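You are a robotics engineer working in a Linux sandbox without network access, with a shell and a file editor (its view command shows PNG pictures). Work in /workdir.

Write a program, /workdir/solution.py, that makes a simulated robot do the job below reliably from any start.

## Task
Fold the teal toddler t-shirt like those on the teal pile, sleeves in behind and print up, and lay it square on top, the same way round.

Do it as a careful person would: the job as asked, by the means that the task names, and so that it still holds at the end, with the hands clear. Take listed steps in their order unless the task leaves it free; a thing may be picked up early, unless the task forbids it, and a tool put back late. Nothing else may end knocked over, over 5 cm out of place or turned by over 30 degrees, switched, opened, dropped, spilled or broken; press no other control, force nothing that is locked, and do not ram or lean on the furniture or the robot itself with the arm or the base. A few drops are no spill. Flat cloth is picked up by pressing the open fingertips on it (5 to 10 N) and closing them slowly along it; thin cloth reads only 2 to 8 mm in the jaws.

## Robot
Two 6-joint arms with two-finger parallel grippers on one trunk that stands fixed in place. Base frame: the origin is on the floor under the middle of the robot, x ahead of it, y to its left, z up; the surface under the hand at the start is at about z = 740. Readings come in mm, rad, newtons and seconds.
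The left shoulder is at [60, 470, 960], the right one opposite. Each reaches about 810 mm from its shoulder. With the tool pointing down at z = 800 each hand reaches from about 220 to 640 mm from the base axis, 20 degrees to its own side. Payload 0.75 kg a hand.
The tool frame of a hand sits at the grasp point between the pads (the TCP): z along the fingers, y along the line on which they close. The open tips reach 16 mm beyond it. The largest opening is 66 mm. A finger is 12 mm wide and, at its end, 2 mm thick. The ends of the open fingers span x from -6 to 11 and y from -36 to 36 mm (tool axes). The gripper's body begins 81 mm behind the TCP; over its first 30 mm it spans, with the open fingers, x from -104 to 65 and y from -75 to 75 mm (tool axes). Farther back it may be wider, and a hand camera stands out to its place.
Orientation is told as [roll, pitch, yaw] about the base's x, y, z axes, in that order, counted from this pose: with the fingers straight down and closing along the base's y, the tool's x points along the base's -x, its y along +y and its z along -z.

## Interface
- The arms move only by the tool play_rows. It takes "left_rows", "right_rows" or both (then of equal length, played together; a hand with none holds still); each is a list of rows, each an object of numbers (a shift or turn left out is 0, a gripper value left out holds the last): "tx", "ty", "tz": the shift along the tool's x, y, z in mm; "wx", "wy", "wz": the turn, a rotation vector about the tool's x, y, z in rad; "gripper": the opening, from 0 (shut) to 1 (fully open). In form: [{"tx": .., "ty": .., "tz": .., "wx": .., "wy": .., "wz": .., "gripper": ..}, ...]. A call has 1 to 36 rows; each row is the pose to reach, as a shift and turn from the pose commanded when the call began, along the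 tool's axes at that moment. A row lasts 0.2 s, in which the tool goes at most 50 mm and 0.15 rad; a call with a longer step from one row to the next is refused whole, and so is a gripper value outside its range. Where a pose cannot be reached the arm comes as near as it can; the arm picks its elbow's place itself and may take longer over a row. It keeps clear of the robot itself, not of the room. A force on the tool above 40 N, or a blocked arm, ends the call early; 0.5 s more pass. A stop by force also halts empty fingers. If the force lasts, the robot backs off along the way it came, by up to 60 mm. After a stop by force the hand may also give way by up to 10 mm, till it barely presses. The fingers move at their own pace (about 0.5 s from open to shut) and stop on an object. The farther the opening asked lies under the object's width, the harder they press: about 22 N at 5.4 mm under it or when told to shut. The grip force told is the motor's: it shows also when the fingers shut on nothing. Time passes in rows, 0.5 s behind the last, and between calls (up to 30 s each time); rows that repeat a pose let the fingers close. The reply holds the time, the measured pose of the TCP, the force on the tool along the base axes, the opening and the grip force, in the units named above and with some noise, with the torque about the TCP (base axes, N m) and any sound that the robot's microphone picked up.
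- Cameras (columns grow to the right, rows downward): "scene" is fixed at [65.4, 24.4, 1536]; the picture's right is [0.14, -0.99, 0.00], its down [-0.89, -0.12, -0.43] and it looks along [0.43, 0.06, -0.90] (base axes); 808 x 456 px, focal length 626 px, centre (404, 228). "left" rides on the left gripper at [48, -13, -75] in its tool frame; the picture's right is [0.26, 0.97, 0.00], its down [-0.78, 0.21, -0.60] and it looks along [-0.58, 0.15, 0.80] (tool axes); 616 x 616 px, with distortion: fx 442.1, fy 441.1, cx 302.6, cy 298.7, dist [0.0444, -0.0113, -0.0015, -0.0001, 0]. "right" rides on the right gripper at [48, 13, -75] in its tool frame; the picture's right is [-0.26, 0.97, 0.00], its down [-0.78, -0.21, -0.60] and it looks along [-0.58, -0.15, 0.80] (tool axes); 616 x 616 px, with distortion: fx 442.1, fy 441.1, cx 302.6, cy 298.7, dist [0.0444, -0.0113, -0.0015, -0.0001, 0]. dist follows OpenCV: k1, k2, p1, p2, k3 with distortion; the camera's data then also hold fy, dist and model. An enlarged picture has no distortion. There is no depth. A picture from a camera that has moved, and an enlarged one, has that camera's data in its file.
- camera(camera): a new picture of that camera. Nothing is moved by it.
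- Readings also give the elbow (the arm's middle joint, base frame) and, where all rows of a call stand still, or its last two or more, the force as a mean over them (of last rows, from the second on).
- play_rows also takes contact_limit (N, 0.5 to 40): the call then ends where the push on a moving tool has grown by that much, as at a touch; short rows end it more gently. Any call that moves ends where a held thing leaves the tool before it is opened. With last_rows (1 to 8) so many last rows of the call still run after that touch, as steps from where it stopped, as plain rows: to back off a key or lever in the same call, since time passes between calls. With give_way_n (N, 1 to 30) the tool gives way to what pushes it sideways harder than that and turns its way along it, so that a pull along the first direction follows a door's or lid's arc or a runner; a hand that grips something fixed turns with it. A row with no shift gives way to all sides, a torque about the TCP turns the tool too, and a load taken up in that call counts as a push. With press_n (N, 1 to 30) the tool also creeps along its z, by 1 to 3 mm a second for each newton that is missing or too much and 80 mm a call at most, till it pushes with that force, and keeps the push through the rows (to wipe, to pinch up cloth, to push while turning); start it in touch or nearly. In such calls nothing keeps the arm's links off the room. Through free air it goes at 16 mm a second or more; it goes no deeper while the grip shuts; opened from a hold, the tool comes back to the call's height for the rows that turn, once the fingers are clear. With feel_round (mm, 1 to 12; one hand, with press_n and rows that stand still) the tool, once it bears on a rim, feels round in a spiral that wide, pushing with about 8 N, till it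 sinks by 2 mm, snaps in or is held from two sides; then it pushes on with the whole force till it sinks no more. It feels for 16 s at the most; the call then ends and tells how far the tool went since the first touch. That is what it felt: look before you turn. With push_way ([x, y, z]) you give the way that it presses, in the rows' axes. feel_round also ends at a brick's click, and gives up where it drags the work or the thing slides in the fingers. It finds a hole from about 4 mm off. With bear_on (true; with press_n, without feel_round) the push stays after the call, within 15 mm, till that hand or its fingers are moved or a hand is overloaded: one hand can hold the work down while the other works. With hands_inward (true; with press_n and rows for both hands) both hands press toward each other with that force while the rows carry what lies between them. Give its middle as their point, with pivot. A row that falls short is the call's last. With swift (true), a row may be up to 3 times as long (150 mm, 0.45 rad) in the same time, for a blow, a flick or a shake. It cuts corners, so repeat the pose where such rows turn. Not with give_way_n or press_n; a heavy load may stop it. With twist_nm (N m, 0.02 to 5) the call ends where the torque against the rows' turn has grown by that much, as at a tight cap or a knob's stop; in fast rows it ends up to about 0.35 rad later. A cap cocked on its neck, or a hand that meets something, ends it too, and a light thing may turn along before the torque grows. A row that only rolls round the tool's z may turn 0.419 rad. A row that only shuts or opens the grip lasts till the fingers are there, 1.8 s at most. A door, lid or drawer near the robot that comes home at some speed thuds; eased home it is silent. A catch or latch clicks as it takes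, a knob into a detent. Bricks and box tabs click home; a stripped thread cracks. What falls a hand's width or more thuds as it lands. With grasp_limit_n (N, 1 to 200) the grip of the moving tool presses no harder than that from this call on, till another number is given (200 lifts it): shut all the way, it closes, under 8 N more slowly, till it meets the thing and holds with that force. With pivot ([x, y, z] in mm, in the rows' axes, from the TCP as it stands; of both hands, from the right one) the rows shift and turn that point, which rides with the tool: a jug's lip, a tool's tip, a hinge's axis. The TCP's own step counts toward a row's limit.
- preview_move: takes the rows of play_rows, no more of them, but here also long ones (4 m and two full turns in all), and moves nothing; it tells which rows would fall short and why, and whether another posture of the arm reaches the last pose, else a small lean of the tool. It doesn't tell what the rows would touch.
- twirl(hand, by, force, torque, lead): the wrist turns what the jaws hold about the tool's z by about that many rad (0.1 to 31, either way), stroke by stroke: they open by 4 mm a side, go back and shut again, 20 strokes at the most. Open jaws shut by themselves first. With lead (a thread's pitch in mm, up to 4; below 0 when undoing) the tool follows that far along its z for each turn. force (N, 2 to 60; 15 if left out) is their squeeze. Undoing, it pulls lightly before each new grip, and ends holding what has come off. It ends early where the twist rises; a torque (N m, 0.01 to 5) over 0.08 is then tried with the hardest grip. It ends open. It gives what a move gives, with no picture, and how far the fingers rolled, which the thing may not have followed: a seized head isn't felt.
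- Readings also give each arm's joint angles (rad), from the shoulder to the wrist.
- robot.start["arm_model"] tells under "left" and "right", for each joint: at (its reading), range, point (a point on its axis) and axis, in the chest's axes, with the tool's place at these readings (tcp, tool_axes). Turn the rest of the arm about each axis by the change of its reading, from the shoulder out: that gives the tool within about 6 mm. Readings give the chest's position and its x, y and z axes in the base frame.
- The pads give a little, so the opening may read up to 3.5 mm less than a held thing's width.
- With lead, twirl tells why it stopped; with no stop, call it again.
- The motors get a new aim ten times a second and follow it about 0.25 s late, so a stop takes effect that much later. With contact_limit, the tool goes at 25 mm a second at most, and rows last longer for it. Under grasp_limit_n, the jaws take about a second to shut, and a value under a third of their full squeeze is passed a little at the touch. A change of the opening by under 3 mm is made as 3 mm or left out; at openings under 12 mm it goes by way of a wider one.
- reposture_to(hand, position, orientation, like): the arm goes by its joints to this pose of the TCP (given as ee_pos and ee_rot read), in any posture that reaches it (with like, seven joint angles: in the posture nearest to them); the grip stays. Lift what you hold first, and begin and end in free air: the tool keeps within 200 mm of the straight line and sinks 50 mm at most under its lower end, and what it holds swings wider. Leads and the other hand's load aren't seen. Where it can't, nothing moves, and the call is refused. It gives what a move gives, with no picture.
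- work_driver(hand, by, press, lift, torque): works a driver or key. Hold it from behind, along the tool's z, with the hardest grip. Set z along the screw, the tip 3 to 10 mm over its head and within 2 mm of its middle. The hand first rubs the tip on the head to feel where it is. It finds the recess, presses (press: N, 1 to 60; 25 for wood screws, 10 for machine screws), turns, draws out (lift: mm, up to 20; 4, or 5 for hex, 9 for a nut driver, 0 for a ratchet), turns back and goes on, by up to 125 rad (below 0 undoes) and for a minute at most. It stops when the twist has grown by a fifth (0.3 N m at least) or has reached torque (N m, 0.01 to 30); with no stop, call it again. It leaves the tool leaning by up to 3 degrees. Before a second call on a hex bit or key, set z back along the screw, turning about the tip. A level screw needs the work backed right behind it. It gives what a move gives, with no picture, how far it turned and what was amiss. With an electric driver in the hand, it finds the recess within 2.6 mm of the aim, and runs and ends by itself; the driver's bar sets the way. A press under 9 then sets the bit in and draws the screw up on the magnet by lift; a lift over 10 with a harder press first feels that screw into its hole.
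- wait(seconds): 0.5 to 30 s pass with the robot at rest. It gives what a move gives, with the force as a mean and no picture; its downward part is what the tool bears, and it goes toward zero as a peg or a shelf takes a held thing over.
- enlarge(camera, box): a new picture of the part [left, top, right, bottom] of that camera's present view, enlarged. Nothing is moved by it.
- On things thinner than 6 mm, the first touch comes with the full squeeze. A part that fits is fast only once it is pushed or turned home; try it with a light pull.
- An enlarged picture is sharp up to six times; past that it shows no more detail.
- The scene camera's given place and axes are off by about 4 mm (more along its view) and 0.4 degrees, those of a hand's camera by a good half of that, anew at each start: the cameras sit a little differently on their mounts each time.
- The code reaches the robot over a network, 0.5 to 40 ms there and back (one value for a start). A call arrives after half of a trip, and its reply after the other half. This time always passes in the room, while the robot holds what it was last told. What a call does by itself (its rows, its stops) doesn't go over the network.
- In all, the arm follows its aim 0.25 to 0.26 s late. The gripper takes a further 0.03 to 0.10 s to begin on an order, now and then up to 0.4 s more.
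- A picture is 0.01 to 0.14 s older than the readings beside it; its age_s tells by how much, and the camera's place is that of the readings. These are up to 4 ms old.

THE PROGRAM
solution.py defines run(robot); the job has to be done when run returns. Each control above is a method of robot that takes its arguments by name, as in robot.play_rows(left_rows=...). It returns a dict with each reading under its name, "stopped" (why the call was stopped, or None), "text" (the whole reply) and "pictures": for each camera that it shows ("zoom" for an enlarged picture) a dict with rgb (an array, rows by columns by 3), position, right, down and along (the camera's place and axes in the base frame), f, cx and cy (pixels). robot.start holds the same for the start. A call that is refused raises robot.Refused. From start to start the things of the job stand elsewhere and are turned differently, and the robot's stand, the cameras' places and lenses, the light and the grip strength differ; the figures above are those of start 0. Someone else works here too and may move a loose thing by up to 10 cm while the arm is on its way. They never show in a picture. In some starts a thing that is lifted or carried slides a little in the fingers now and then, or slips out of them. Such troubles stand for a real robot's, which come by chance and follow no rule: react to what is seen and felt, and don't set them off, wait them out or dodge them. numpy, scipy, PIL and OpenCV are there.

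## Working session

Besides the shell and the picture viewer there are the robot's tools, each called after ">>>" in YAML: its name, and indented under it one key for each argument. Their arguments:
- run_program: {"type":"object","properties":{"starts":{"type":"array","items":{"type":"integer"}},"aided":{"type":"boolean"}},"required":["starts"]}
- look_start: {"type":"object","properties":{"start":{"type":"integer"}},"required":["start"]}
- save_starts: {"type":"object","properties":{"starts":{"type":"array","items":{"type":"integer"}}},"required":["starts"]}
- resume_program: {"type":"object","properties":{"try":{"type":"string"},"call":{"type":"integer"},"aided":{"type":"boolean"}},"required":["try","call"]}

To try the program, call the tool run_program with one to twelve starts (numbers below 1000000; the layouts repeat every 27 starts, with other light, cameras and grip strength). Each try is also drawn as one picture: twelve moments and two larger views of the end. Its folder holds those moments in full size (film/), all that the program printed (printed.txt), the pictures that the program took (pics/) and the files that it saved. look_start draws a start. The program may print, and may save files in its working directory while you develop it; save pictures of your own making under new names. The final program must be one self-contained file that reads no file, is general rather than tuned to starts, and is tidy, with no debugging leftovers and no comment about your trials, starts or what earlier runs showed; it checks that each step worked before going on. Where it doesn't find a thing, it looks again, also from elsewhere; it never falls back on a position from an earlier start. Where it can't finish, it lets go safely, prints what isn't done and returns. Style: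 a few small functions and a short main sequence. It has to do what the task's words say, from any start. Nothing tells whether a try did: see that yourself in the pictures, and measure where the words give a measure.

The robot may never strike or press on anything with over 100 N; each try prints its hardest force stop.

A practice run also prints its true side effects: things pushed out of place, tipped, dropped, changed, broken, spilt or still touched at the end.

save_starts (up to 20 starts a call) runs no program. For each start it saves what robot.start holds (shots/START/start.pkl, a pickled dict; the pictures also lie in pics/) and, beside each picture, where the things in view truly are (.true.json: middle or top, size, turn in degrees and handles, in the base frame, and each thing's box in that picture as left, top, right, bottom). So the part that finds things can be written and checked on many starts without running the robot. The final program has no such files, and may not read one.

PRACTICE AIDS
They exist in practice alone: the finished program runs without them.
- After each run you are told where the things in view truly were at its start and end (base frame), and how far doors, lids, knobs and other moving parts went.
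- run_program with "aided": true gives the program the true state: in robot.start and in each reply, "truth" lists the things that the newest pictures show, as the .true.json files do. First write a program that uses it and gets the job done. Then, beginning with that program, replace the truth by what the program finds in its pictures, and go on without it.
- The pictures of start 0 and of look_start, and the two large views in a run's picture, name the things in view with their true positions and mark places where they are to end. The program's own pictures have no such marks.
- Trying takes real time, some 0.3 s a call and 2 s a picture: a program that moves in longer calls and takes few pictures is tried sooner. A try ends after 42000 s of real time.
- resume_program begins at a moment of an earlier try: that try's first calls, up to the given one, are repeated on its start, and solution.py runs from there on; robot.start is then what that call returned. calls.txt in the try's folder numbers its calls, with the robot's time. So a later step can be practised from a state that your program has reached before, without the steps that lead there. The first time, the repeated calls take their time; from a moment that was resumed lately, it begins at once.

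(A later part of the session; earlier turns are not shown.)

View /workdir/m1.png

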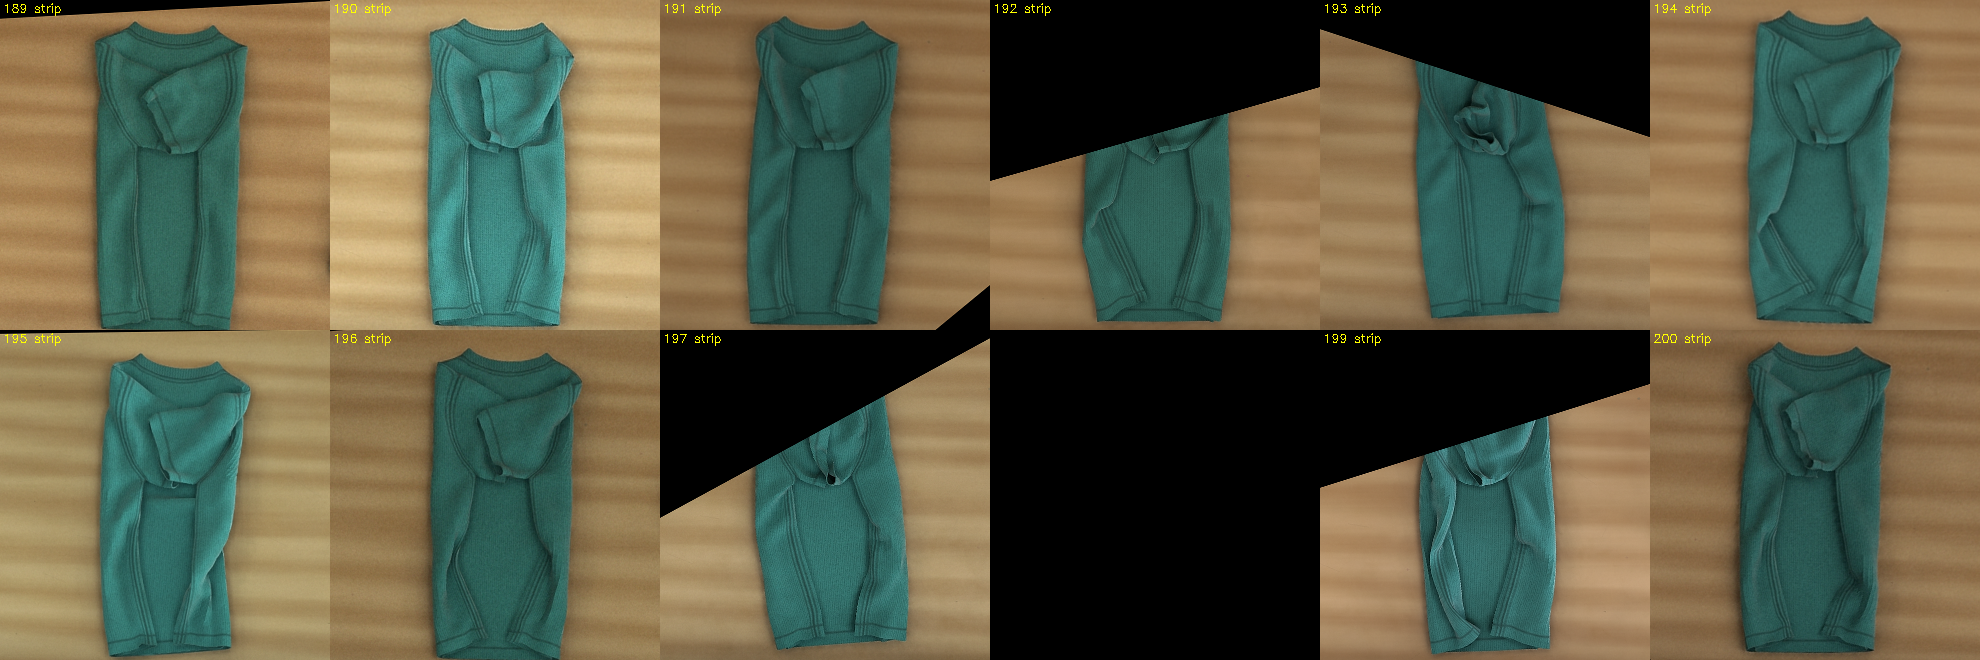

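View /workdir/m.png

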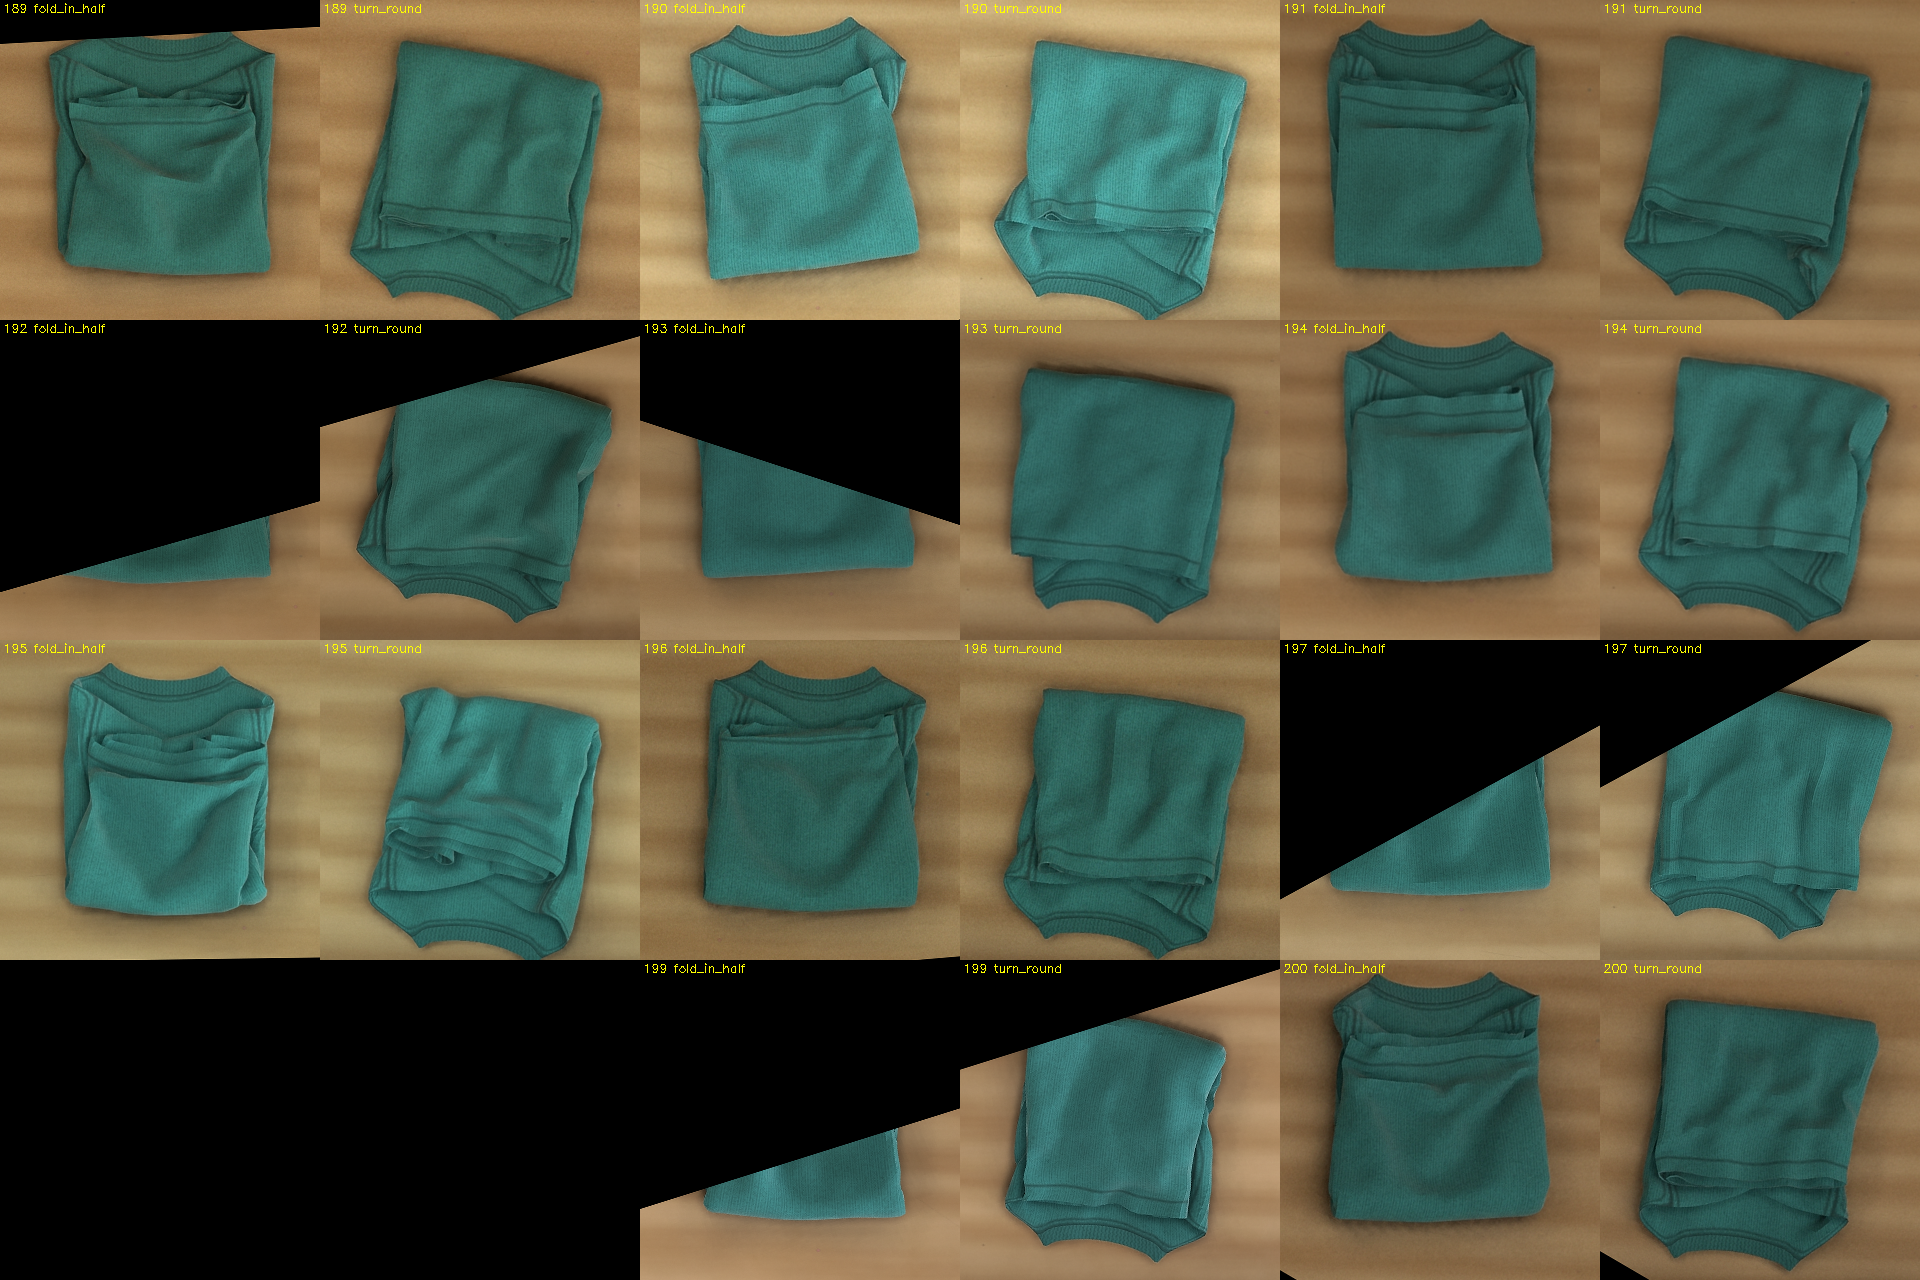

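```bash
cd /workdir; sed -n 1,400p src/main.py
```

```text
"""Fold the teal t-shirt and lay it square on the teal pile.

The shirt lies on its front. Each side is folded in by its hem corner and its
sleeve, the hem is folded up to the collar, and the bundle is turned round on
the table. It takes two hands to carry and only one reaches the pile, so the
pile is slid over, the shirt is laid on it, and the pile is slid back.

Lengths are in mm and angles in degrees. On a garment, u points from the hem to
the collar and v to the left of that.
"""
from collections import namedtuple
from contextlib import suppress

import cv2
import numpy as np
from scipy.optimize import least_squares
from scipy.spatial.transform import Rotation

TABLE = 740.0
UP = np.array([0.0, 0.0, 1.0])
SIDE = {"left": 1, "right": -1}


class Trouble(Exception):
    """A step did not go as it should."""


# ---------------------------------------------------------------- geometry

def heading(yaw):
    return np.array([np.cos(np.radians(yaw)), np.sin(np.radians(yaw)), 0.0])


def bearing(direction):
    return np.degrees(np.arctan2(direction[1], direction[0]))


def wrap(angle):
    return (angle + 180) % 360 - 180


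def blend(a, b, share):
    return a + share * (b - a)


class Frame:
    """A place and a direction on the table."""

    def __init__(self, place, yaw):
        self.place, self.yaw = np.array(place[:2], float), float(yaw)

    def axis(self, angle=0):
        return heading(self.yaw + angle)

    def at(self, u, v, height=0):
        return np.append(self.place, TABLE + height) + u * self.axis() + v * self.axis(90)

    def beside(self, u, left, height=0):
        """Like at, but sideways as the robot sees it."""
        return self.at(u, left * np.sign(self.axis()[0]), height)

    def moved(self, u, v, turn=0):
        return Frame(self.at(u, v), wrap(self.yaw + turn))

    def local(self, points):
        return (np.asarray(points)[..., :2] - self.place) @ np.array([self.axis(), self.axis(90)])[:, :2].T

    def toward(self, other, share):
        return Frame(blend(self.place, other.place, share), self.yaw + share * wrap(other.yaw - self.yaw))

    def close_to(self, other, distance, angle):
        return np.linalg.norm(self.place - other.place) < distance and abs(wrap(self.yaw - other.yaw)) < angle


# ---------------------------------------------------------------- shapes

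Shape = namedtuple("Shape", "name outline heights stretch printed", defaults=(False,))
Found = namedtuple("Found", "shape frame scale agreement rim")
Rim = namedtuple("Rim", "points normals")

PILE_HEIGHT = 41
HEM, NECK = -287, 98
OPEN_SIDE = [(HEM, 150), (-54, 150), (-70, 188), (10, 238), (21, 229), (68, 142)]
CORNER_IN = [(HEM + 6, 78), (-140, 102), (-68, 126), (-77, 165), (0, 226), (12, 221), (62, 138)]
SIDE_IN = [(HEM + 6, 76), (-190, 90), (88, 89)]
COLLAR = [(101, 62), (112, 50), (102, 32), (NECK, 12)]


def garment(left, right):
    return np.array(left + COLLAR + [(u, -v) for u, v in reversed(right + COLLAR)], float)


def rectangle(u, v, corner):
    quarter = np.array([(u - corner, v), (u, v - corner)], float)
    return np.vstack([quarter, quarter[::-1] * (1, -1), -quarter, quarter[::-1] * (-1, 1)])


def middle_of(shape, frame):
    return frame.at(*(shape.outline.max(0) + shape.outline.min(0)) / 2)


FLAT = Shape("open shirt", garment(OPEN_SIDE, OPEN_SIDE), (2, 3), (0.01, 0.01))
NARROWING = [Shape("half-folded shirt", garment(*sides), (2, 4), (0.01, 0.01))
             for sides in [(CORNER_IN, OPEN_SIDE), (SIDE_IN, OPEN_SIDE), (SIDE_IN, CORNER_IN)]]
STRIP = Shape("shirt with both sleeves in", garment(SIDE_IN, SIDE_IN), (3, 6), (0.03, 0.08))
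BUNDLE = Shape("folded shirt", garment(*[[(-100, 92), SIDE_IN[-1]]] * 2), (4, 12), (0.08, 0.08))
PILE = Shape("pile", rectangle(93, 86, 10), (8, 34), (0.03, 0.03), printed=True)
FULL_PILE = Shape("pile with the shirt on it", rectangle(99, 92, 8), (8, 48), (0.05, 0.05), printed=True)


# ---------------------------------------------------------------- seeing

def project(picture, points):
    offset = points - picture["position"]
    depth = np.maximum(offset @ picture["along"], 1e-3)
    x, y = offset @ picture["right"] / depth, offset @ picture["down"] / depth
    k1, k2, p1, p2, k3 = picture.get("dist", np.zeros(5))
    r = np.minimum(x * x + y * y, 2.5)
    radial = 1 + k1 * r + k2 * r ** 2 + k3 * r ** 3
    x, y = x * radial + 2 * p1 * x * y + p2 * (r + 2 * x * x), y * radial + p1 * (r + 2 * y * y) + 2 * p2 * x * y
    return picture["cx"] + picture["f"] * x, picture["cy"] + picture.get("fy", picture["f"]) * y


class Plan:
    """A picture laid flat around a place: where it shows cloth, bare table and anything light."""

    def __init__(self, picture, place, radius, heights, step):
        self.camera, self.heights, self.step = np.array(picture["position"]), heights, step
        span = np.arange(-radius, radius + step, step)
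        self.grid = np.stack(np.meshgrid(place[0] + span, place[1] + span, TABLE + np.mean(heights),
                                         indexing="ij"), -1)[:, :, 0]
        column, row = (np.clip(c - 0.5, -9, 9999).astype(np.float32) for c in project(picture, self.grid))
        smooth = cv2.GaussianBlur(picture["rgb"].astype(np.float32), (0, 0), 1.0)
        red, green, blue = cv2.remap(smooth, column, row, cv2.INTER_LINEAR).transpose(2, 0, 1)
        teal = self.sift((green - red) / (green + red + 8) > 0.10, cv2.MORPH_OPEN, 3)
        blobs = cv2.findContours(self.sift(teal, cv2.MORPH_CLOSE, 6), cv2.RETR_EXTERNAL, cv2.CHAIN_APPROX_NONE)[0]
        self.cloth = cv2.drawContours(np.zeros(teal.shape, np.uint8), blobs, -1, 1, -1) > 0
        self.light = (teal == 0) & (red > (np.median(green[teal > 0]) if teal.any() else 255))
        wood = ((red - blue) / (red + blue + 8) > 0.13) & (red > 0.4 * np.percentile(smooth[..., 0], 90))
        self.bare = self.sift(wood & (self.sift(self.cloth, cv2.MORPH_CLOSE, 30) == 0), cv2.MORPH_OPEN, 3) > 0

    def sift(self, mask, operation, size):
        width = int(size / self.step / 2 + 0.5) * 2 + 1
        return cv2.morphologyEx(mask.astype(np.uint8), operation, np.ones((width, width), np.uint8))

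    def rim(self):
        """Where cloth borders on bare table. The camera sees the foot of near edges and the top of far ones."""
        cloth = self.cloth.astype(np.uint8)
        cells = np.argwhere(cloth > cv2.erode(cloth, cv2.getStructuringElement(cv2.MORPH_CROSS, (3, 3))))
        slope = np.stack(np.gradient(cv2.GaussianBlur(cloth.astype(np.float32), (0, 0), 3 / self.step)), -1)
        normals = -slope[tuple(cells.T)]
        normals /= np.linalg.norm(normals, axis=1, keepdims=True) + 1e-9
        beyond = np.rint(cells + normals * np.array([5, 10])[:, None, None] / self.step).astype(int)
        real = self.bare[tuple(np.clip(beyond, 0, len(cloth) - 1).T)].any(1)
        points, normals = self.grid[tuple(cells[real].T)], normals[real]
        near = ((points - self.camera)[:, :2] * normals).sum(1) < 0
        return Rim(self.raised(points, np.where(near, *self.heights)) + normals * self.step / 2, normals)

    def raised(self, points, height):
        """Where things that show at these points of the plan are, if they lie at this height."""
        rays = points - self.camera
        return (self.camera + rays * ((TABLE + height - self.camera[2]) / rays[:, 2])[:, None])[:, :2]

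    def motif(self, frame):
        """The (u, v) of the print on a folded shirt that lies in this frame."""
        points = frame.local(self.raised(self.grid[self.light], self.heights[1] + 8))
        return points[(abs(points) < 65).all(1)]

    def search(self, outline, yaws, place, reach):
        """The frame in which the outline best parts cloth from table."""
        votes = (self.cloth.astype(np.float32) - self.bare)[::2, ::2]
        grid, step = self.grid[::2, ::2, :2], 2 * self.step
        allowed = np.linalg.norm(grid - place, axis=-1) < reach
        middle = (outline.max(0) + outline.min(0)) / 2
        half = int(np.linalg.norm(outline - middle, axis=1).max() / step) + 8
        best = None
        for yaw in yaws:
            corners = Frame((0, 0), -yaw).local(outline - middle)[:, ::-1] / step + half
            inside = cv2.fillPoly(np.zeros((2 * half + 1,) * 2, np.float32), [np.rint(corners).astype(np.int32)], 1)
            stencil = cv2.dilate(inside, np.ones((11, 11))) * -1 + inside * 2
            score = np.where(allowed, cv2.filter2D(votes, -1, stencil, borderType=cv2.BORDER_CONSTANT), -np.inf)
            cell = np.unravel_index(score.argmax(), score.shape)
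            if best is None or score[cell] > best[0]:
                best = score[cell], Frame(Frame(grid[cell], yaw).at(*-middle), yaw)
        return best[1]

    def match(self, frame, outline):
        """The shares of a band along the outline that are seen, and that show cloth within and table without."""
        cells, cloth, bare = self.grid[::3, ::3].reshape(-1, 3), self.cloth[::3, ::3].ravel(), self.bare[::3, ::3].ravel()
        outside = np.min([off_outline(frame.local(self.raised(cells, height)), outline) for height in self.heights], 0)
        band = (abs(outside) > 12) & (abs(outside) < 28)
        seen = band & (cloth | bare)
        return seen.sum() / band.sum(), (seen & (cloth == (outside < 0))).sum() / (seen.sum() + 1)


def off_outline(points, outline):
    """How far each point lies outside the outline."""
    sides = np.roll(outline, -1, 0) - outline
    offsets = points[:, None] - outline
    offsets -= np.clip((offsets * sides).sum(-1) / (sides * sides).sum(-1), 0, 1)[..., None] * sides
    nearest = np.linalg.norm(offsets, axis=-1).argmin(1)
    offsets, sides = offsets[np.arange(len(points)), nearest], sides[nearest]
    return np.linalg.norm(offsets, axis=1) * np.sign(sides[:, 0] * offsets[:, 1] - sides[:, 1] * offsets[:, 0])


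def fit(points, shape, rough):
    """The frame and the stretch with which the shape's outline runs through the points."""
    def cost(guess):
        misfit = off_outline(Frame(guess, guess[2]).local(points), shape.outline * guess[3:])
        return np.r_[np.arcsinh(misfit / 2), 4 * (guess[3:] - 1) / shape.stretch, (guess[:2] - rough.place) / 20]

    best = least_squares(cost, [*rough.place, rough.yaw, 1, 1], x_scale=[1, 1, 0.3, 0.005, 0.005]).x
    return Frame(best, best[2]), best[3:]


def find(picture, shape, expected, reach=130, turn=32):
    """The shape near where it is expected, or None."""
    middle = middle_of(shape, expected)[:2]
    plan = Plan(picture, middle, reach + np.ptp(shape.outline, axis=0).max() * 0.75, shape.heights, 2)
    rough = plan.search(shape.outline, expected.yaw + np.arange(-turn, turn + 1, 4), middle, reach)
    rim = plan.rim()
    points = rim.points[abs(off_outline(rough.local(rim.points), shape.outline)) < 25]
    if len(points) < 90:
        return None
    frame, scale = fit(points, shape, rough)
    seen, agreement = plan.match(frame, shape.outline * scale)
    if seen < 0.28 or agreement < 0.87 or shape.printed and len(plan.motif(frame)) < 150:
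        return None
    return Found(shape, frame, scale, agreement, rim)


def edge_offset(rim, point, outward, half_span):
    """How far beyond the point the cloth's edge with this outward direction runs, or None if it isn't seen."""
    along, across = Frame(point, bearing(outward)).local(rim.points).T
    fits = (rim.normals @ outward[:2] > 0.75) & (abs(across) < half_span) & (abs(along) < 28)
    return np.median(along[fits]) if fits.sum() >= 6 else None


# ---------------------------------------------------------------- moving

Way = namedtuple("Way", "tip axes opening step", defaults=(None, None, None, 45))

SHOULDER = {hand: np.array([60.0, 470.0 * side, 960.0]) for hand, side in SIDE.items()}
STRAIGHT_DOWN = np.diag([-1.0, 1.0, -1.0])
TCP_TO_TIP, WRIST_TO_TIP = 16, 216
FULL_OPENING = 66
MOST_ROWS, MOST_TURN = 36, 0.14


def lean(axes, toward, angle):
    """Lean the hand's body toward a level direction."""
    hinge = np.cross(UP, toward)
    return Rotation.from_rotvec(hinge / np.linalg.norm(hinge) * np.radians(angle)).as_matrix() @ axes


def downward(yaw, forward=0):
    """Fingers down and camera facing along yaw, with the body leaning that way."""
    return lean(Rotation.from_euler("z", yaw, degrees=True).as_matrix() @ STRAIGHT_DOWN, heading(yaw), forward)


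def within_reach(hand, tip, axes):
    """The same axes, leaning toward the shoulder as far as the arm needs to get there."""
    for angle in np.arange(0, 50, 0.5):
        leaning = lean(axes, SHOULDER[hand] - tip, angle)
        wrist = tip - WRIST_TO_TIP * leaning[:, 2] - SHOULDER[hand]
        if np.hypot(np.hypot(*wrist[:2]) - 302, wrist[2] - 46) < 294 or np.hypot(*wrist[:2]) < 302:
            break
    return leaning


def between(a, b, share):
    turn = Rotation.from_matrix(a.axes.T @ b.axes).as_rotvec()
    return Way(blend(a.tip, b.tip, share), a.axes @ Rotation.from_rotvec(share * turn).as_matrix(),
               blend(a.opening, b.opening, share))


def row_count(a, b):
    turn = Rotation.from_matrix(a.axes.T @ b.axes).magnitude()
    return int(np.ceil(max(np.linalg.norm(b.tip - a.tip) / b.step, turn / MOST_TURN, 1)))


def row(start, way):
    shift = (way.tip - start.tip - TCP_TO_TIP * (way.axes - start.axes)[:, 2]) @ start.axes
    turn = Rotation.from_matrix(start.axes.T @ way.axes).as_rotvec()
    numbers = [*shift, *turn, np.clip(way.opening / FULL_OPENING, 0, 1)]
    return dict(zip(["tx", "ty", "tz", "wx", "wy", "wz", "gripper"], map(float, numbers)))


class Arms:
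    """Both arms, each steered by the middle of its fingertips."""

    def __init__(self, robot):
        self.robot, self.reading = robot, robot.start
        self.aim = {hand: self.felt(hand) for hand in SIDE}

    def felt(self, hand):
        axes = Rotation.from_euler("xyz", self.reading[hand + "_ee_rot"]).as_matrix() @ STRAIGHT_DOWN
        return Way(self.reading[hand + "_ee_pos"] + TCP_TO_TIP * axes[:, 2], axes, self.reading[hand + "_finger_gap"])

    def lag(self, hand):
        return self.aim[hand].tip - self.felt(hand).tip

    def pressing(self, hand):
        return self.reading[hand + "_contact_force"][2]

    def picture(self, camera):
        picture = self.robot.camera(camera=camera)["pictures"][camera]
        return {name: np.asarray(value) for name, value in picture.items()}

    def move(self, paths):
        """Take the hands through their waypoints in step. What a waypoint leaves out stays as it was."""
        here, plan = {hand: self.aim[hand] for hand in paths}, []
        for ways in zip(*paths.values()):
            there = {}
            for hand, way in zip(paths, ways):
                way = Way(*(old if new is None else new for old, new in zip(here[hand], way)))
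                there[hand] = way._replace(axes=within_reach(hand, way.tip, way.axes))
            count = max(row_count(here[hand], there[hand]) for hand in paths)
            plan += [{hand: between(here[hand], there[hand], (k + 1) / count) for hand in paths} for k in range(count)]
            here = there
        for first in range(0, len(plan), MOST_ROWS):
            self.play(plan[first:first + MOST_ROWS])

    def play(self, plan):
        self.reading = self.robot.play_rows(**{hand + "_rows": [row(self.aim[hand], ways[hand]) for ways in plan]
                                               for hand in plan[0]})
        self.aim.update(plan[-1])
        if self.reading["stopped"] or "out of reach" in self.reading["text"]:
            self.aim.update({hand: self.felt(hand)._replace(opening=way.opening) for hand, way in plan[-1].items()})
            raise Trouble(self.reading["stopped"] or "a place is out of reach")

    def park(self, hands=SIDE):
        self.move({hand: [Way(np.array([340, 400 * SIDE[hand], 950]), downward(70 * SIDE[hand], 10), 40)]
                   for hand in hands})

    def let_go(self):
        """Set down whatever hangs from the hands, open them and take them out of the way."""
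        def path(aim):
            x, y, z = aim.tip
            low = np.clip(z, TABLE + 12, TABLE + PILE_HEIGHT + 20 if aim.opening < 1 else np.inf)
            return [Way(np.array([x, y, low]), step=20), Way(opening=30), Way(),
                    Way(np.array([x, y, max(low, TABLE + 150)]))]

        for _ in range(3):
            with suppress(Trouble):
                self.move({hand: path(aim) for hand, aim in self.aim.items()})
                return self.park()


# ---------------------------------------------------------------- looking

def look_down(arms, shape, expected, height):
    """A picture of the shape's place from the hand on its side."""
    spot = Frame(middle_of(shape, expected), (expected.yaw + 90) % 180 - 90)
    hand = "left" if spot.place[1] > 0 else "right"
    arms.move({hand: [Way(spot.at(-30, 0, height), downward(spot.yaw, 25), FULL_OPENING), Way()]})
    return arms.picture(hand)


def views(arms, shape, expected):
    """Pictures from above, then with the hands out of the way, then from a hand."""
    yield arms.picture("scene")
    arms.park()
    yield arms.picture("scene")
    picture = look_down(arms, shape, expected, 300)
    arms.park()
    yield picture


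def see(arms, shape, expected, reach=130, turn=32, otherwise=None):
    """Find the shape, or the other one if that fits clearly better."""
    for picture in views(arms, shape, expected):
        found = find(picture, shape, expected, reach, turn)
        other = otherwise and find(picture, otherwise, expected, reach, turn)
        if other and (not found or other.agreement > found.agreement + 0.015):
            return other
        if found:
            return found
    raise Trouble(f"the {shape.name} is not to be seen")


def spot_pile(arms, shape, expected=None):
    """The pile's frame, seen closely by the right hand."""
    def closely(frame):
        return find(look_down(arms, shape, frame, 150), shape, frame)

    found = expected and closely(expected)
    for place in (430, -400), (430, -540), (430, -260), (330, -400), (520, -400), (360, -130):
        if not found:
            found = find(look_down(arms, shape, Frame(place, 0), 290), shape, Frame(place, 0), 200, 48)
            found = found and (closely(found.frame) or found)
    if not found:
        raise Trouble(f"the {shape.name} is not to be seen")
    return found.frame


def check_unmoved(arms, before):
    found = find(arms.picture("scene"), before.shape, before.frame)
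    if found and not found.frame.close_to(before.frame, 20, 8):
        raise Trouble(f"the {before.shape.name} has been moved")
```

```bash
cd /workdir; sed -n 400,800p src/main.py
```

```text
        raise Trouble(f"the {before.shape.name} has been moved")


def print_top(picture, pile):
    """The (u, v) of the print's top on the full pile, or None if it is hidden."""
    points = Plan(picture, pile.place, 130, FULL_PILE.heights, 2).motif(pile)
    if len(points) < 400:
        return None
    top = np.percentile(points[:, 0], 98)
    return np.array([top, points[points[:, 0] > top - 25, 1].mean()])


# ---------------------------------------------------------------- handling cloth

Hold = namedtuple("Hold", "edge outward flank axes bite")
Grasp = namedtuple("Grasp", "neck half_span lengths errors")

OVERHANG = 8
CREEP, TAUT, SPREAD = 6, 3, 6
LIGHT_PRESS = 9.5, 17


def check_held(arms, hands, least):
    if min(arms.felt(hand).opening for hand in hands) < least:
        raise Trouble("the cloth is not in the fingers")


def reach_of(hand, point):
    return np.linalg.norm((point - SHOULDER[hand])[:2])


def give_of(hand, point):
    """How far under the table to aim for a light press: the arm is softer the farther it reaches."""
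    return np.clip((reach_of(hand, point) - 250) / 20, 6, 13)


def edge_shift(rim, hold):
    """The shift that takes a hold onto the cloth's edge and as far from the next edge as its flank says, or None."""
    aside = hold.flank / np.linalg.norm(hold.flank)
    shift = aside * (edge_offset(rim, hold.edge + hold.flank - 24 * hold.outward, aside, 18) or 0)
    offset = edge_offset(rim, hold.edge + shift - 12 * aside, hold.outward, 25)
    return None if offset is None else shift + offset * hold.outward


def settled(rim, hold):
    shift = edge_shift(rim, hold)
    return hold if shift is None else hold._replace(edge=hold.edge + shift)


def press_lightly(arms, hands):
    """Let hands that touch the table rise or sink till they press enough to take cloth, yet can slide."""
    for _ in range(3):
        amiss = [hand for hand in hands if not LIGHT_PRESS[0] < arms.pressing(hand) < LIGHT_PRESS[1]]
        rise = {hand: 0.3 * give_of(hand, arms.aim[hand].tip) * np.sign(arms.pressing(hand) - np.mean(LIGHT_PRESS))
                for hand in amiss}
        arms.move({hand: [Way(arms.aim[hand].tip + rise[hand] * UP), Way()] for hand in amiss})


def pinch(arms, found, holds):
    """Press the open fingers down astride an edge and draw the outer one in. Returns how far off each hand was."""
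    heights = found.shape.heights
    hover = (10 + 2 * heights[1]) * UP
    spot = {hand: hold.edge + hold.outward * (OVERHANG - hold.bite) / 2 for hand, hold in holds.items()}
    arms.move({hand: [Way(spot[hand] + 70 * UP, hold.axes, hold.bite + OVERHANG), Way(spot[hand] + hover, step=25)]
               for hand, hold in holds.items()})
    check_unmoved(arms, found)
    errors = {}
    for hand, hold in holds.items():
        errors[hand] = edge_shift(Plan(arms.picture(hand), hold.edge, 90, heights, 1).rim(), hold)
        if errors[hand] is None:
            raise Trouble("the cloth's edge is not where it was")
        spot[hand] += errors[hand] + arms.lag(hand) * (1, 1, 0)
    arms.move({hand: [Way(tip + hover - 4 * UP), Way(tip - give_of(hand, tip) * UP, step=8), Way()]
               for hand, tip in spot.items()})
    press_lightly(arms, holds)
    arms.move({hand: [Way(arms.aim[hand].tip - hold.outward * (hold.bite + OVERHANG) / 2, opening=0, step=4.5), Way()]
               for hand, hold in holds.items()})
    check_held(arms, holds, 1)
    return errors


def facing_out(frame, side):
    """A hand that closes along the frame's u and leans away from the other hand."""
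    return downward(np.clip((frame.yaw + 90) % 180 - 90 + side * 90, -97, 97), 16)


def take_end(arms, found, inset, bite, tilt):
    """Pinch both corners of the end opposite the collar. Pressing makes the hands creep inward."""
    frame, back, holds = found.frame, found.frame.axis(180), {}
    u, half_width = found.shape.outline[0] * found.scale
    for hand, side in SIDE.items():
        aside = frame.beside(0, side) - frame.at(0, 0)
        flank = half_width + (edge_offset(found.rim, frame.beside(u + 24, side * half_width), aside, 18) or 0)
        v = min(flank, half_width + 8) - inset + CREEP
        axes = lean(facing_out(frame, side), back, tilt)
        holds[hand] = settled(found.rim, Hold(frame.beside(u, side * v), back, aside * (flank - v), axes, bite))
    errors = pinch(arms, found, holds)
    u, v = frame.local([hold.edge for hold in holds.values()]).T
    neck = NECK * found.scale[0]
    return Grasp(frame.moved(neck, v.mean()), np.ptp(v) / 2 - CREEP + TAUT, dict(zip(holds, neck - u - bite)), errors)


def carry(arms, grasp, frame, path, step=20):
    """Take the held end along a path: the (u, height) in the frame for a hand that is so far from the neck."""
    arms.move({hand: [Way(frame.beside(u, side * grasp.half_span, height) + grasp.errors[hand], facing_out(frame, side),
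                          step=step) for u, height in path(grasp.lengths[hand])] for hand, side in SIDE.items()})
    check_held(arms, SIDE, 0.3)


def release(arms, frame):
    """Open the fingers and draw them off the end that they held, along the frame's u."""
    def path(hand):
        clear = arms.aim[hand].tip + frame.beside(27, 5 * SIDE[hand]) - frame.at(0, 0)
        return [Way(opening=arms.felt(hand).opening + 18), Way(clear, step=13), Way(clear + 65 * UP)]

    arms.move({hand: path(hand) for hand in SIDE})
    arms.park()


def slide(arms, found, goal, spots):
    """Press the cloth at one spot for each hand (u, v, the hand's yaw) and take it along the table."""
    def way(hand, share, height=None, step=45):
        (u, v, yaw), frame = spots[hand], found.frame.toward(goal, share)
        tip = frame.at(u, v)
        offset = height * UP if height else SPREAD * frame.axis(yaw) - 0.85 * give_of(hand, tip) * UP
        return Way(tip + offset, downward(frame.yaw + yaw, 19), 50, step)

    travel = max(np.linalg.norm(way(hand, 1).tip - way(hand, 0).tip) for hand in spots)
    shares = np.linspace(0, 1, int(travel / 15 + abs(wrap(goal.yaw - found.frame.yaw)) / 15) + 2)[1:]
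    arms.move({hand: [way(hand, 0, 90), way(hand, 0, 35, 30)] for hand in spots})
    check_unmoved(arms, found)
    arms.move({hand: [way(hand, 0, 8, 14), way(hand, 0, step=12), Way()] for hand in spots})
    arms.move({hand: [way(hand, share) for share in shares] + [way(hand, 1, 20, 15), way(hand, 1, 90)]
               for hand in spots})
    arms.park()


# ---------------------------------------------------------------- moving the pile

def push_pile(arms, start, goal, back):
    """Push the pile along with the right hand's open fingers, which lean back from it by the given angle."""
    course = bearing(start.toward(goal, 0.5).local(goal.place))
    side = 90 * round(course / 90)
    depth = 84 if side % 180 else 93
    across = -np.clip(depth * np.tan(np.radians(course - side)), -45, 45)

    def way(share, gap, height, step):
        pile = start.toward(goal, share)
        facing = pile.moved(0, 0, side)
        axes = lean(downward(facing.yaw if side % 180 else pile.yaw), facing.axis(180), back)
        return Way(facing.at(-depth - 6 - gap, across, height), axes, FULL_OPENING, step)

    shares = np.linspace(0, 1, int(np.linalg.norm(goal.place - start.place) / 40) + 2)
    arms.move({"right": [way(0, 30, 140, 45), way(0, 30, 40, 30), way(0, 30, 10, 15)]})
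    if arms.lag("right")[2] < -18:
        raise Trouble("the fingers have come down on the pile")
    arms.move({"right": [way(0, 0, 10, 10)] + [way(share, 0, 10, 20) for share in shares[1:]]
               + [way(1, 25, 15, 15), way(1, 35, 150, 40)]})


class Pile:
    """The pile, and the place that it came from once it has been moved."""

    def __init__(self):
        self.frame, self.home, self.shape = None, None, PILE

    def spot(self, arms):
        self.frame = spot_pile(arms, self.shape, self.frame)

    def push(self, arms, goal):
        self.home = self.home or self.frame
        push_pile(arms, self.frame, goal, 0 if self.shape is PILE else 22)
        self.frame = goal

    def make_room(self, arms, shape, frame):
        """Push the pile aside if it lies where this shape is to go."""
        outline = np.array([frame.at(u, v) for u, v in shape.outline])
        sides = np.vstack([np.linspace(a, b, 12) for a, b in zip(outline, np.roll(outline, 1, 0))])
        self.frame = self.frame or spot_pile(arms, self.shape)
        room = off_outline(self.frame.local(sides), PILE.outline).min()
        if room < 25:
            self.spot(arms)
            self.push(arms, self.frame.moved(0, room - 50))
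        arms.park()

    def fetch(self, arms):
        """Bring the pile to where both hands reach it."""
        for _ in range(3):
            self.spot(arms)
            x = np.clip(self.frame.place[0] - 60, 355, 365)
            yaw = np.clip(wrap(bearing((x, -130) - self.frame.place) - 90), -5, 18)
            goal = Frame((x, -124 - max(yaw, 0)), yaw)
            self.push(arms, goal)
            arms.park()
            self.frame = see(arms, PILE, goal).frame
            if self.frame.close_to(goal, 30, 15):
                return
        raise Trouble("the pile has not come within reach")

    def put_back(self, arms):
        """The hand cannot get behind a pile that lies close to the robot, so such a pile is aimed a little wide."""
        x, y = self.home.place
        for _ in range(4):
            self.spot(arms)
            if self.frame.close_to(self.home, 32, 18):
                return
            self.push(arms, Frame((x + 12 * (x < 345), y), self.home.yaw))
        raise Trouble("it does not go where it is pushed")


# ---------------------------------------------------------------- the steps

Flap = namedtuple("Flap", "edge slant flank landing")

CORNER = Flap((HEM + 25, 150), 0, -25, (HEM + 30, 40))
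SLEEVE = Flap((-38, 196), 36, 55, (-14, 0))
ARC = [(0, 0), (0.1, 0.42), (0.28, 0.82), (0.5, 1), (0.72, 0.82), (0.9, 0.38), (1, 0)]
HEM_WAY = 422
NECK_ON_PILE, PRINT_ON_PILE, PRINT_LEEWAY = 87, (20, 0), 10


def attempt(arms, step, *arguments):
    """Every step begins by looking, so one that goes wrong can be begun again."""
    for tries_left in (2, 1, 0):
        try:
            return step(arms, *arguments)
        except Trouble:
            if not tries_left:
                raise
            arms.let_go()


def centre(arms, shape, shirt, pile, hem_x, grip):
    """Slide the shirt in front of the robot with its hem at this x, pressing it at grip (u, v) or short of it."""
    def spot(hand, side):
        u = grip[0]
        while u > HEM + 30 and reach_of(hand, found.frame.at(u, side * grip[1])) > 650:
            u -= 10
        return u, side * grip[1], side * 65

    for _ in range(4):
        found = see(arms, shape, shirt, 200, 40)
        shirt = Frame((hem_x - shape.outline[0, 0] * found.scale[0], 0), 0)
        if found.frame.close_to(shirt, 22, 5) and found.frame.place[0] > shirt.place[0] - 10:
            return found.frame
        pile.make_room(arms, shape, shirt)
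        slide(arms, found, shirt, {hand: spot(hand, side) for hand, side in SIDE.items()})
    raise Trouble("the shirt has not come within reach")


def fold(arms, shirt, before, after, motion, *arguments):
    """Make a fold, again if need be, till the shirt has the shape that it should have after it."""
    found, reason = see(arms, before, shirt), "the fold has not stayed"
    for _ in range(4):
        try:
            motion(arms, found, *arguments)
            found = see(arms, after, found.frame, otherwise=before)
        except Trouble as trouble:
            reason = trouble
            arms.let_go()
            found = see(arms, before, found.frame, otherwise=after)
        if found.shape is after:
            return found.frame
    raise Trouble(reason)


def fold_in(arms, found, hand, flap):
    """Take a flap by its edge, which may slant toward the hem, and lay it over on the shirt's back."""
    side, shirt = SIDE[hand], found.frame
    outward, along = shirt.axis(side * (90 + flap.slant)), shirt.axis(side * flap.slant)
    axes = lean(downward(bearing(along)), outward, 3)
    hold = settled(found.rim, Hold(shirt.at(*np.multiply(flap.edge, (1, side))), outward, flap.flank * along, axes, 26))
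    error = pinch(arms, found, {hand: hold})[hand]
    start, end = hold.edge - hold.bite * outward + error, shirt.at(*np.multiply(flap.landing, (1, side))) + error
    arms.move({hand: [Way(blend(start, end, share) + (12 + 30 * high) * UP,
                          downward(shirt.yaw + side * flap.slant * (1 - 2 * share)), 0, 25) for share, high in ARC]})
    check_held(arms, [hand], 0.3)
    clear = end - 35 * shirt.axis(side * (90 - flap.slant)) + 15 * UP
    arms.move({hand: [Way(opening=22), Way(clear, step=15), Way(clear + 60 * UP)]})
    arms.park([hand])


def fold_in_half(arms, found):
    """Lift the hem and lay it down below the collar."""
    grasp = take_end(arms, found, 15, 26, 2)
    carry(arms, grasp, grasp.neck, lambda length: [(blend(-length, length - HEM_WAY, share), 12 + 8 * share + 100 * high)
                                                   for share, high in ARC])
    release(arms, grasp.neck)


def turn_round(arms, bundle):
    """Draw the folded shirt near, then turn it in two strokes till its collar points to the robot."""
    near, ready = (385, 50), Frame((360, 122), 170)
    for _ in range(6):
        found = see(arms, BUNDLE, bundle, turn=44)
        yaw, turn = found.frame.yaw, wrap(ready.yaw - found.frame.yaw)
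        if found.frame.close_to(ready, 35, 12):
            return found.frame
        if found.frame.place[0] > 480:
            bundle = Frame(near, yaw)
        else:
            bundle = Frame(near, yaw + turn / 2) if abs(turn) > 100 else ready
        angle = 90 - wrap(bundle.yaw - yaw) / 2 - yaw
        u, v, _ = 64 * heading(angle)
        slide(arms, found, bundle, {"left": (u, v, angle - 28), "right": (-u, -v, angle - 152)})
    raise Trouble("the shirt has not turned round")


def lifting(length):
    return [(-length, 15), (15 - length, 0.45 * length), (45 - length, 0.8 * length), (70 - length, length + 81)]


def draping(length):
    return [(u, PILE_HEIGHT + height) for u, height in
            [(12, length + 40), (12, length - 4), (0, length - 12), (25 - length, 22), (-length, 16)]]


def lay_on_pile(arms, bundle, pile):
    """Lift the shirt by its fold and lay it on the pile from the collar onward, which turns its print up."""
    before = see(arms, PILE, pile.frame)
    grasp = take_end(arms, see(arms, BUNDLE, bundle), 20, 32, 8)
    carry(arms, grasp, grasp.neck, lifting)
    now = find(arms.picture("scene"), PILE, before.frame)
    pile.frame = before.frame if not now or now.frame.close_to(before.frame, 10, 5) else now.frame
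    neck = pile.frame.moved(NECK_ON_PILE, 0)
    for tries_left in (2, 1, 0):
        carry(arms, grasp, neck, lambda length: draping(length)[:1] * 3, 15)
        carry(arms, grasp, neck, draping, 15)
        top = print_top(arms.picture("scene"), pile.frame)
        if not tries_left or top is None or np.linalg.norm(top - PRINT_ON_PILE) < PRINT_LEEWAY:
            break
        carry(arms, grasp, neck, lambda length: draping(length)[::-1], 15)
        neck = neck.moved(*np.clip(PRINT_ON_PILE - top, -25, 25))
    pile.shape = FULL_PILE
    with suppress(Trouble):
        release(arms, neck.moved(0, 0, 180))
    arms.let_go()


def check_square(arms, pile):
    outside = off_outline(pile.frame.local(see(arms, FULL_PILE, pile.frame).rim.points), FULL_PILE.outline)
    if np.sum((outside > 22) & (outside < 45)) > 5:
        raise Trouble("it sticks out over the pile's edge")


def fold_and_stack(arms, pile):
    arms.park()
    shirt = attempt(arms, centre, FLAT, Frame((520, 50), 0), pile, 258, (-80, 125))
    stages, flaps = [FLAT, *NARROWING, STRIP], [(hand, flap) for hand in SIDE for flap in (CORNER, SLEEVE)]
    for before, after, (hand, flap) in zip(stages, stages[1:], flaps):
        shirt = fold(arms, shirt, before, after, fold_in, hand, flap)
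    shirt = attempt(arms, centre, STRIP, shirt, pile, 286, (-90, 62))
    shirt = fold(arms, shirt, STRIP, BUNDLE, fold_in_half)
    shirt = attempt(arms, turn_round, shirt)
    attempt(arms, pile.fetch)
    attempt(arms, lay_on_pile, shirt, pile)
    check_square(arms, pile)


def run(robot):
    arms, pile = Arms(robot), Pile()
    try:
        fold_and_stack(arms, pile)
    except Trouble as trouble:
        print("The shirt is not folded neatly on the pile:", trouble)
        arms.let_go()
    try:
        if pile.home:
            attempt(arms, pile.put_back)
    except Trouble as trouble:
        print("The pile is not back in its place:", trouble)
    arms.let_go()
```

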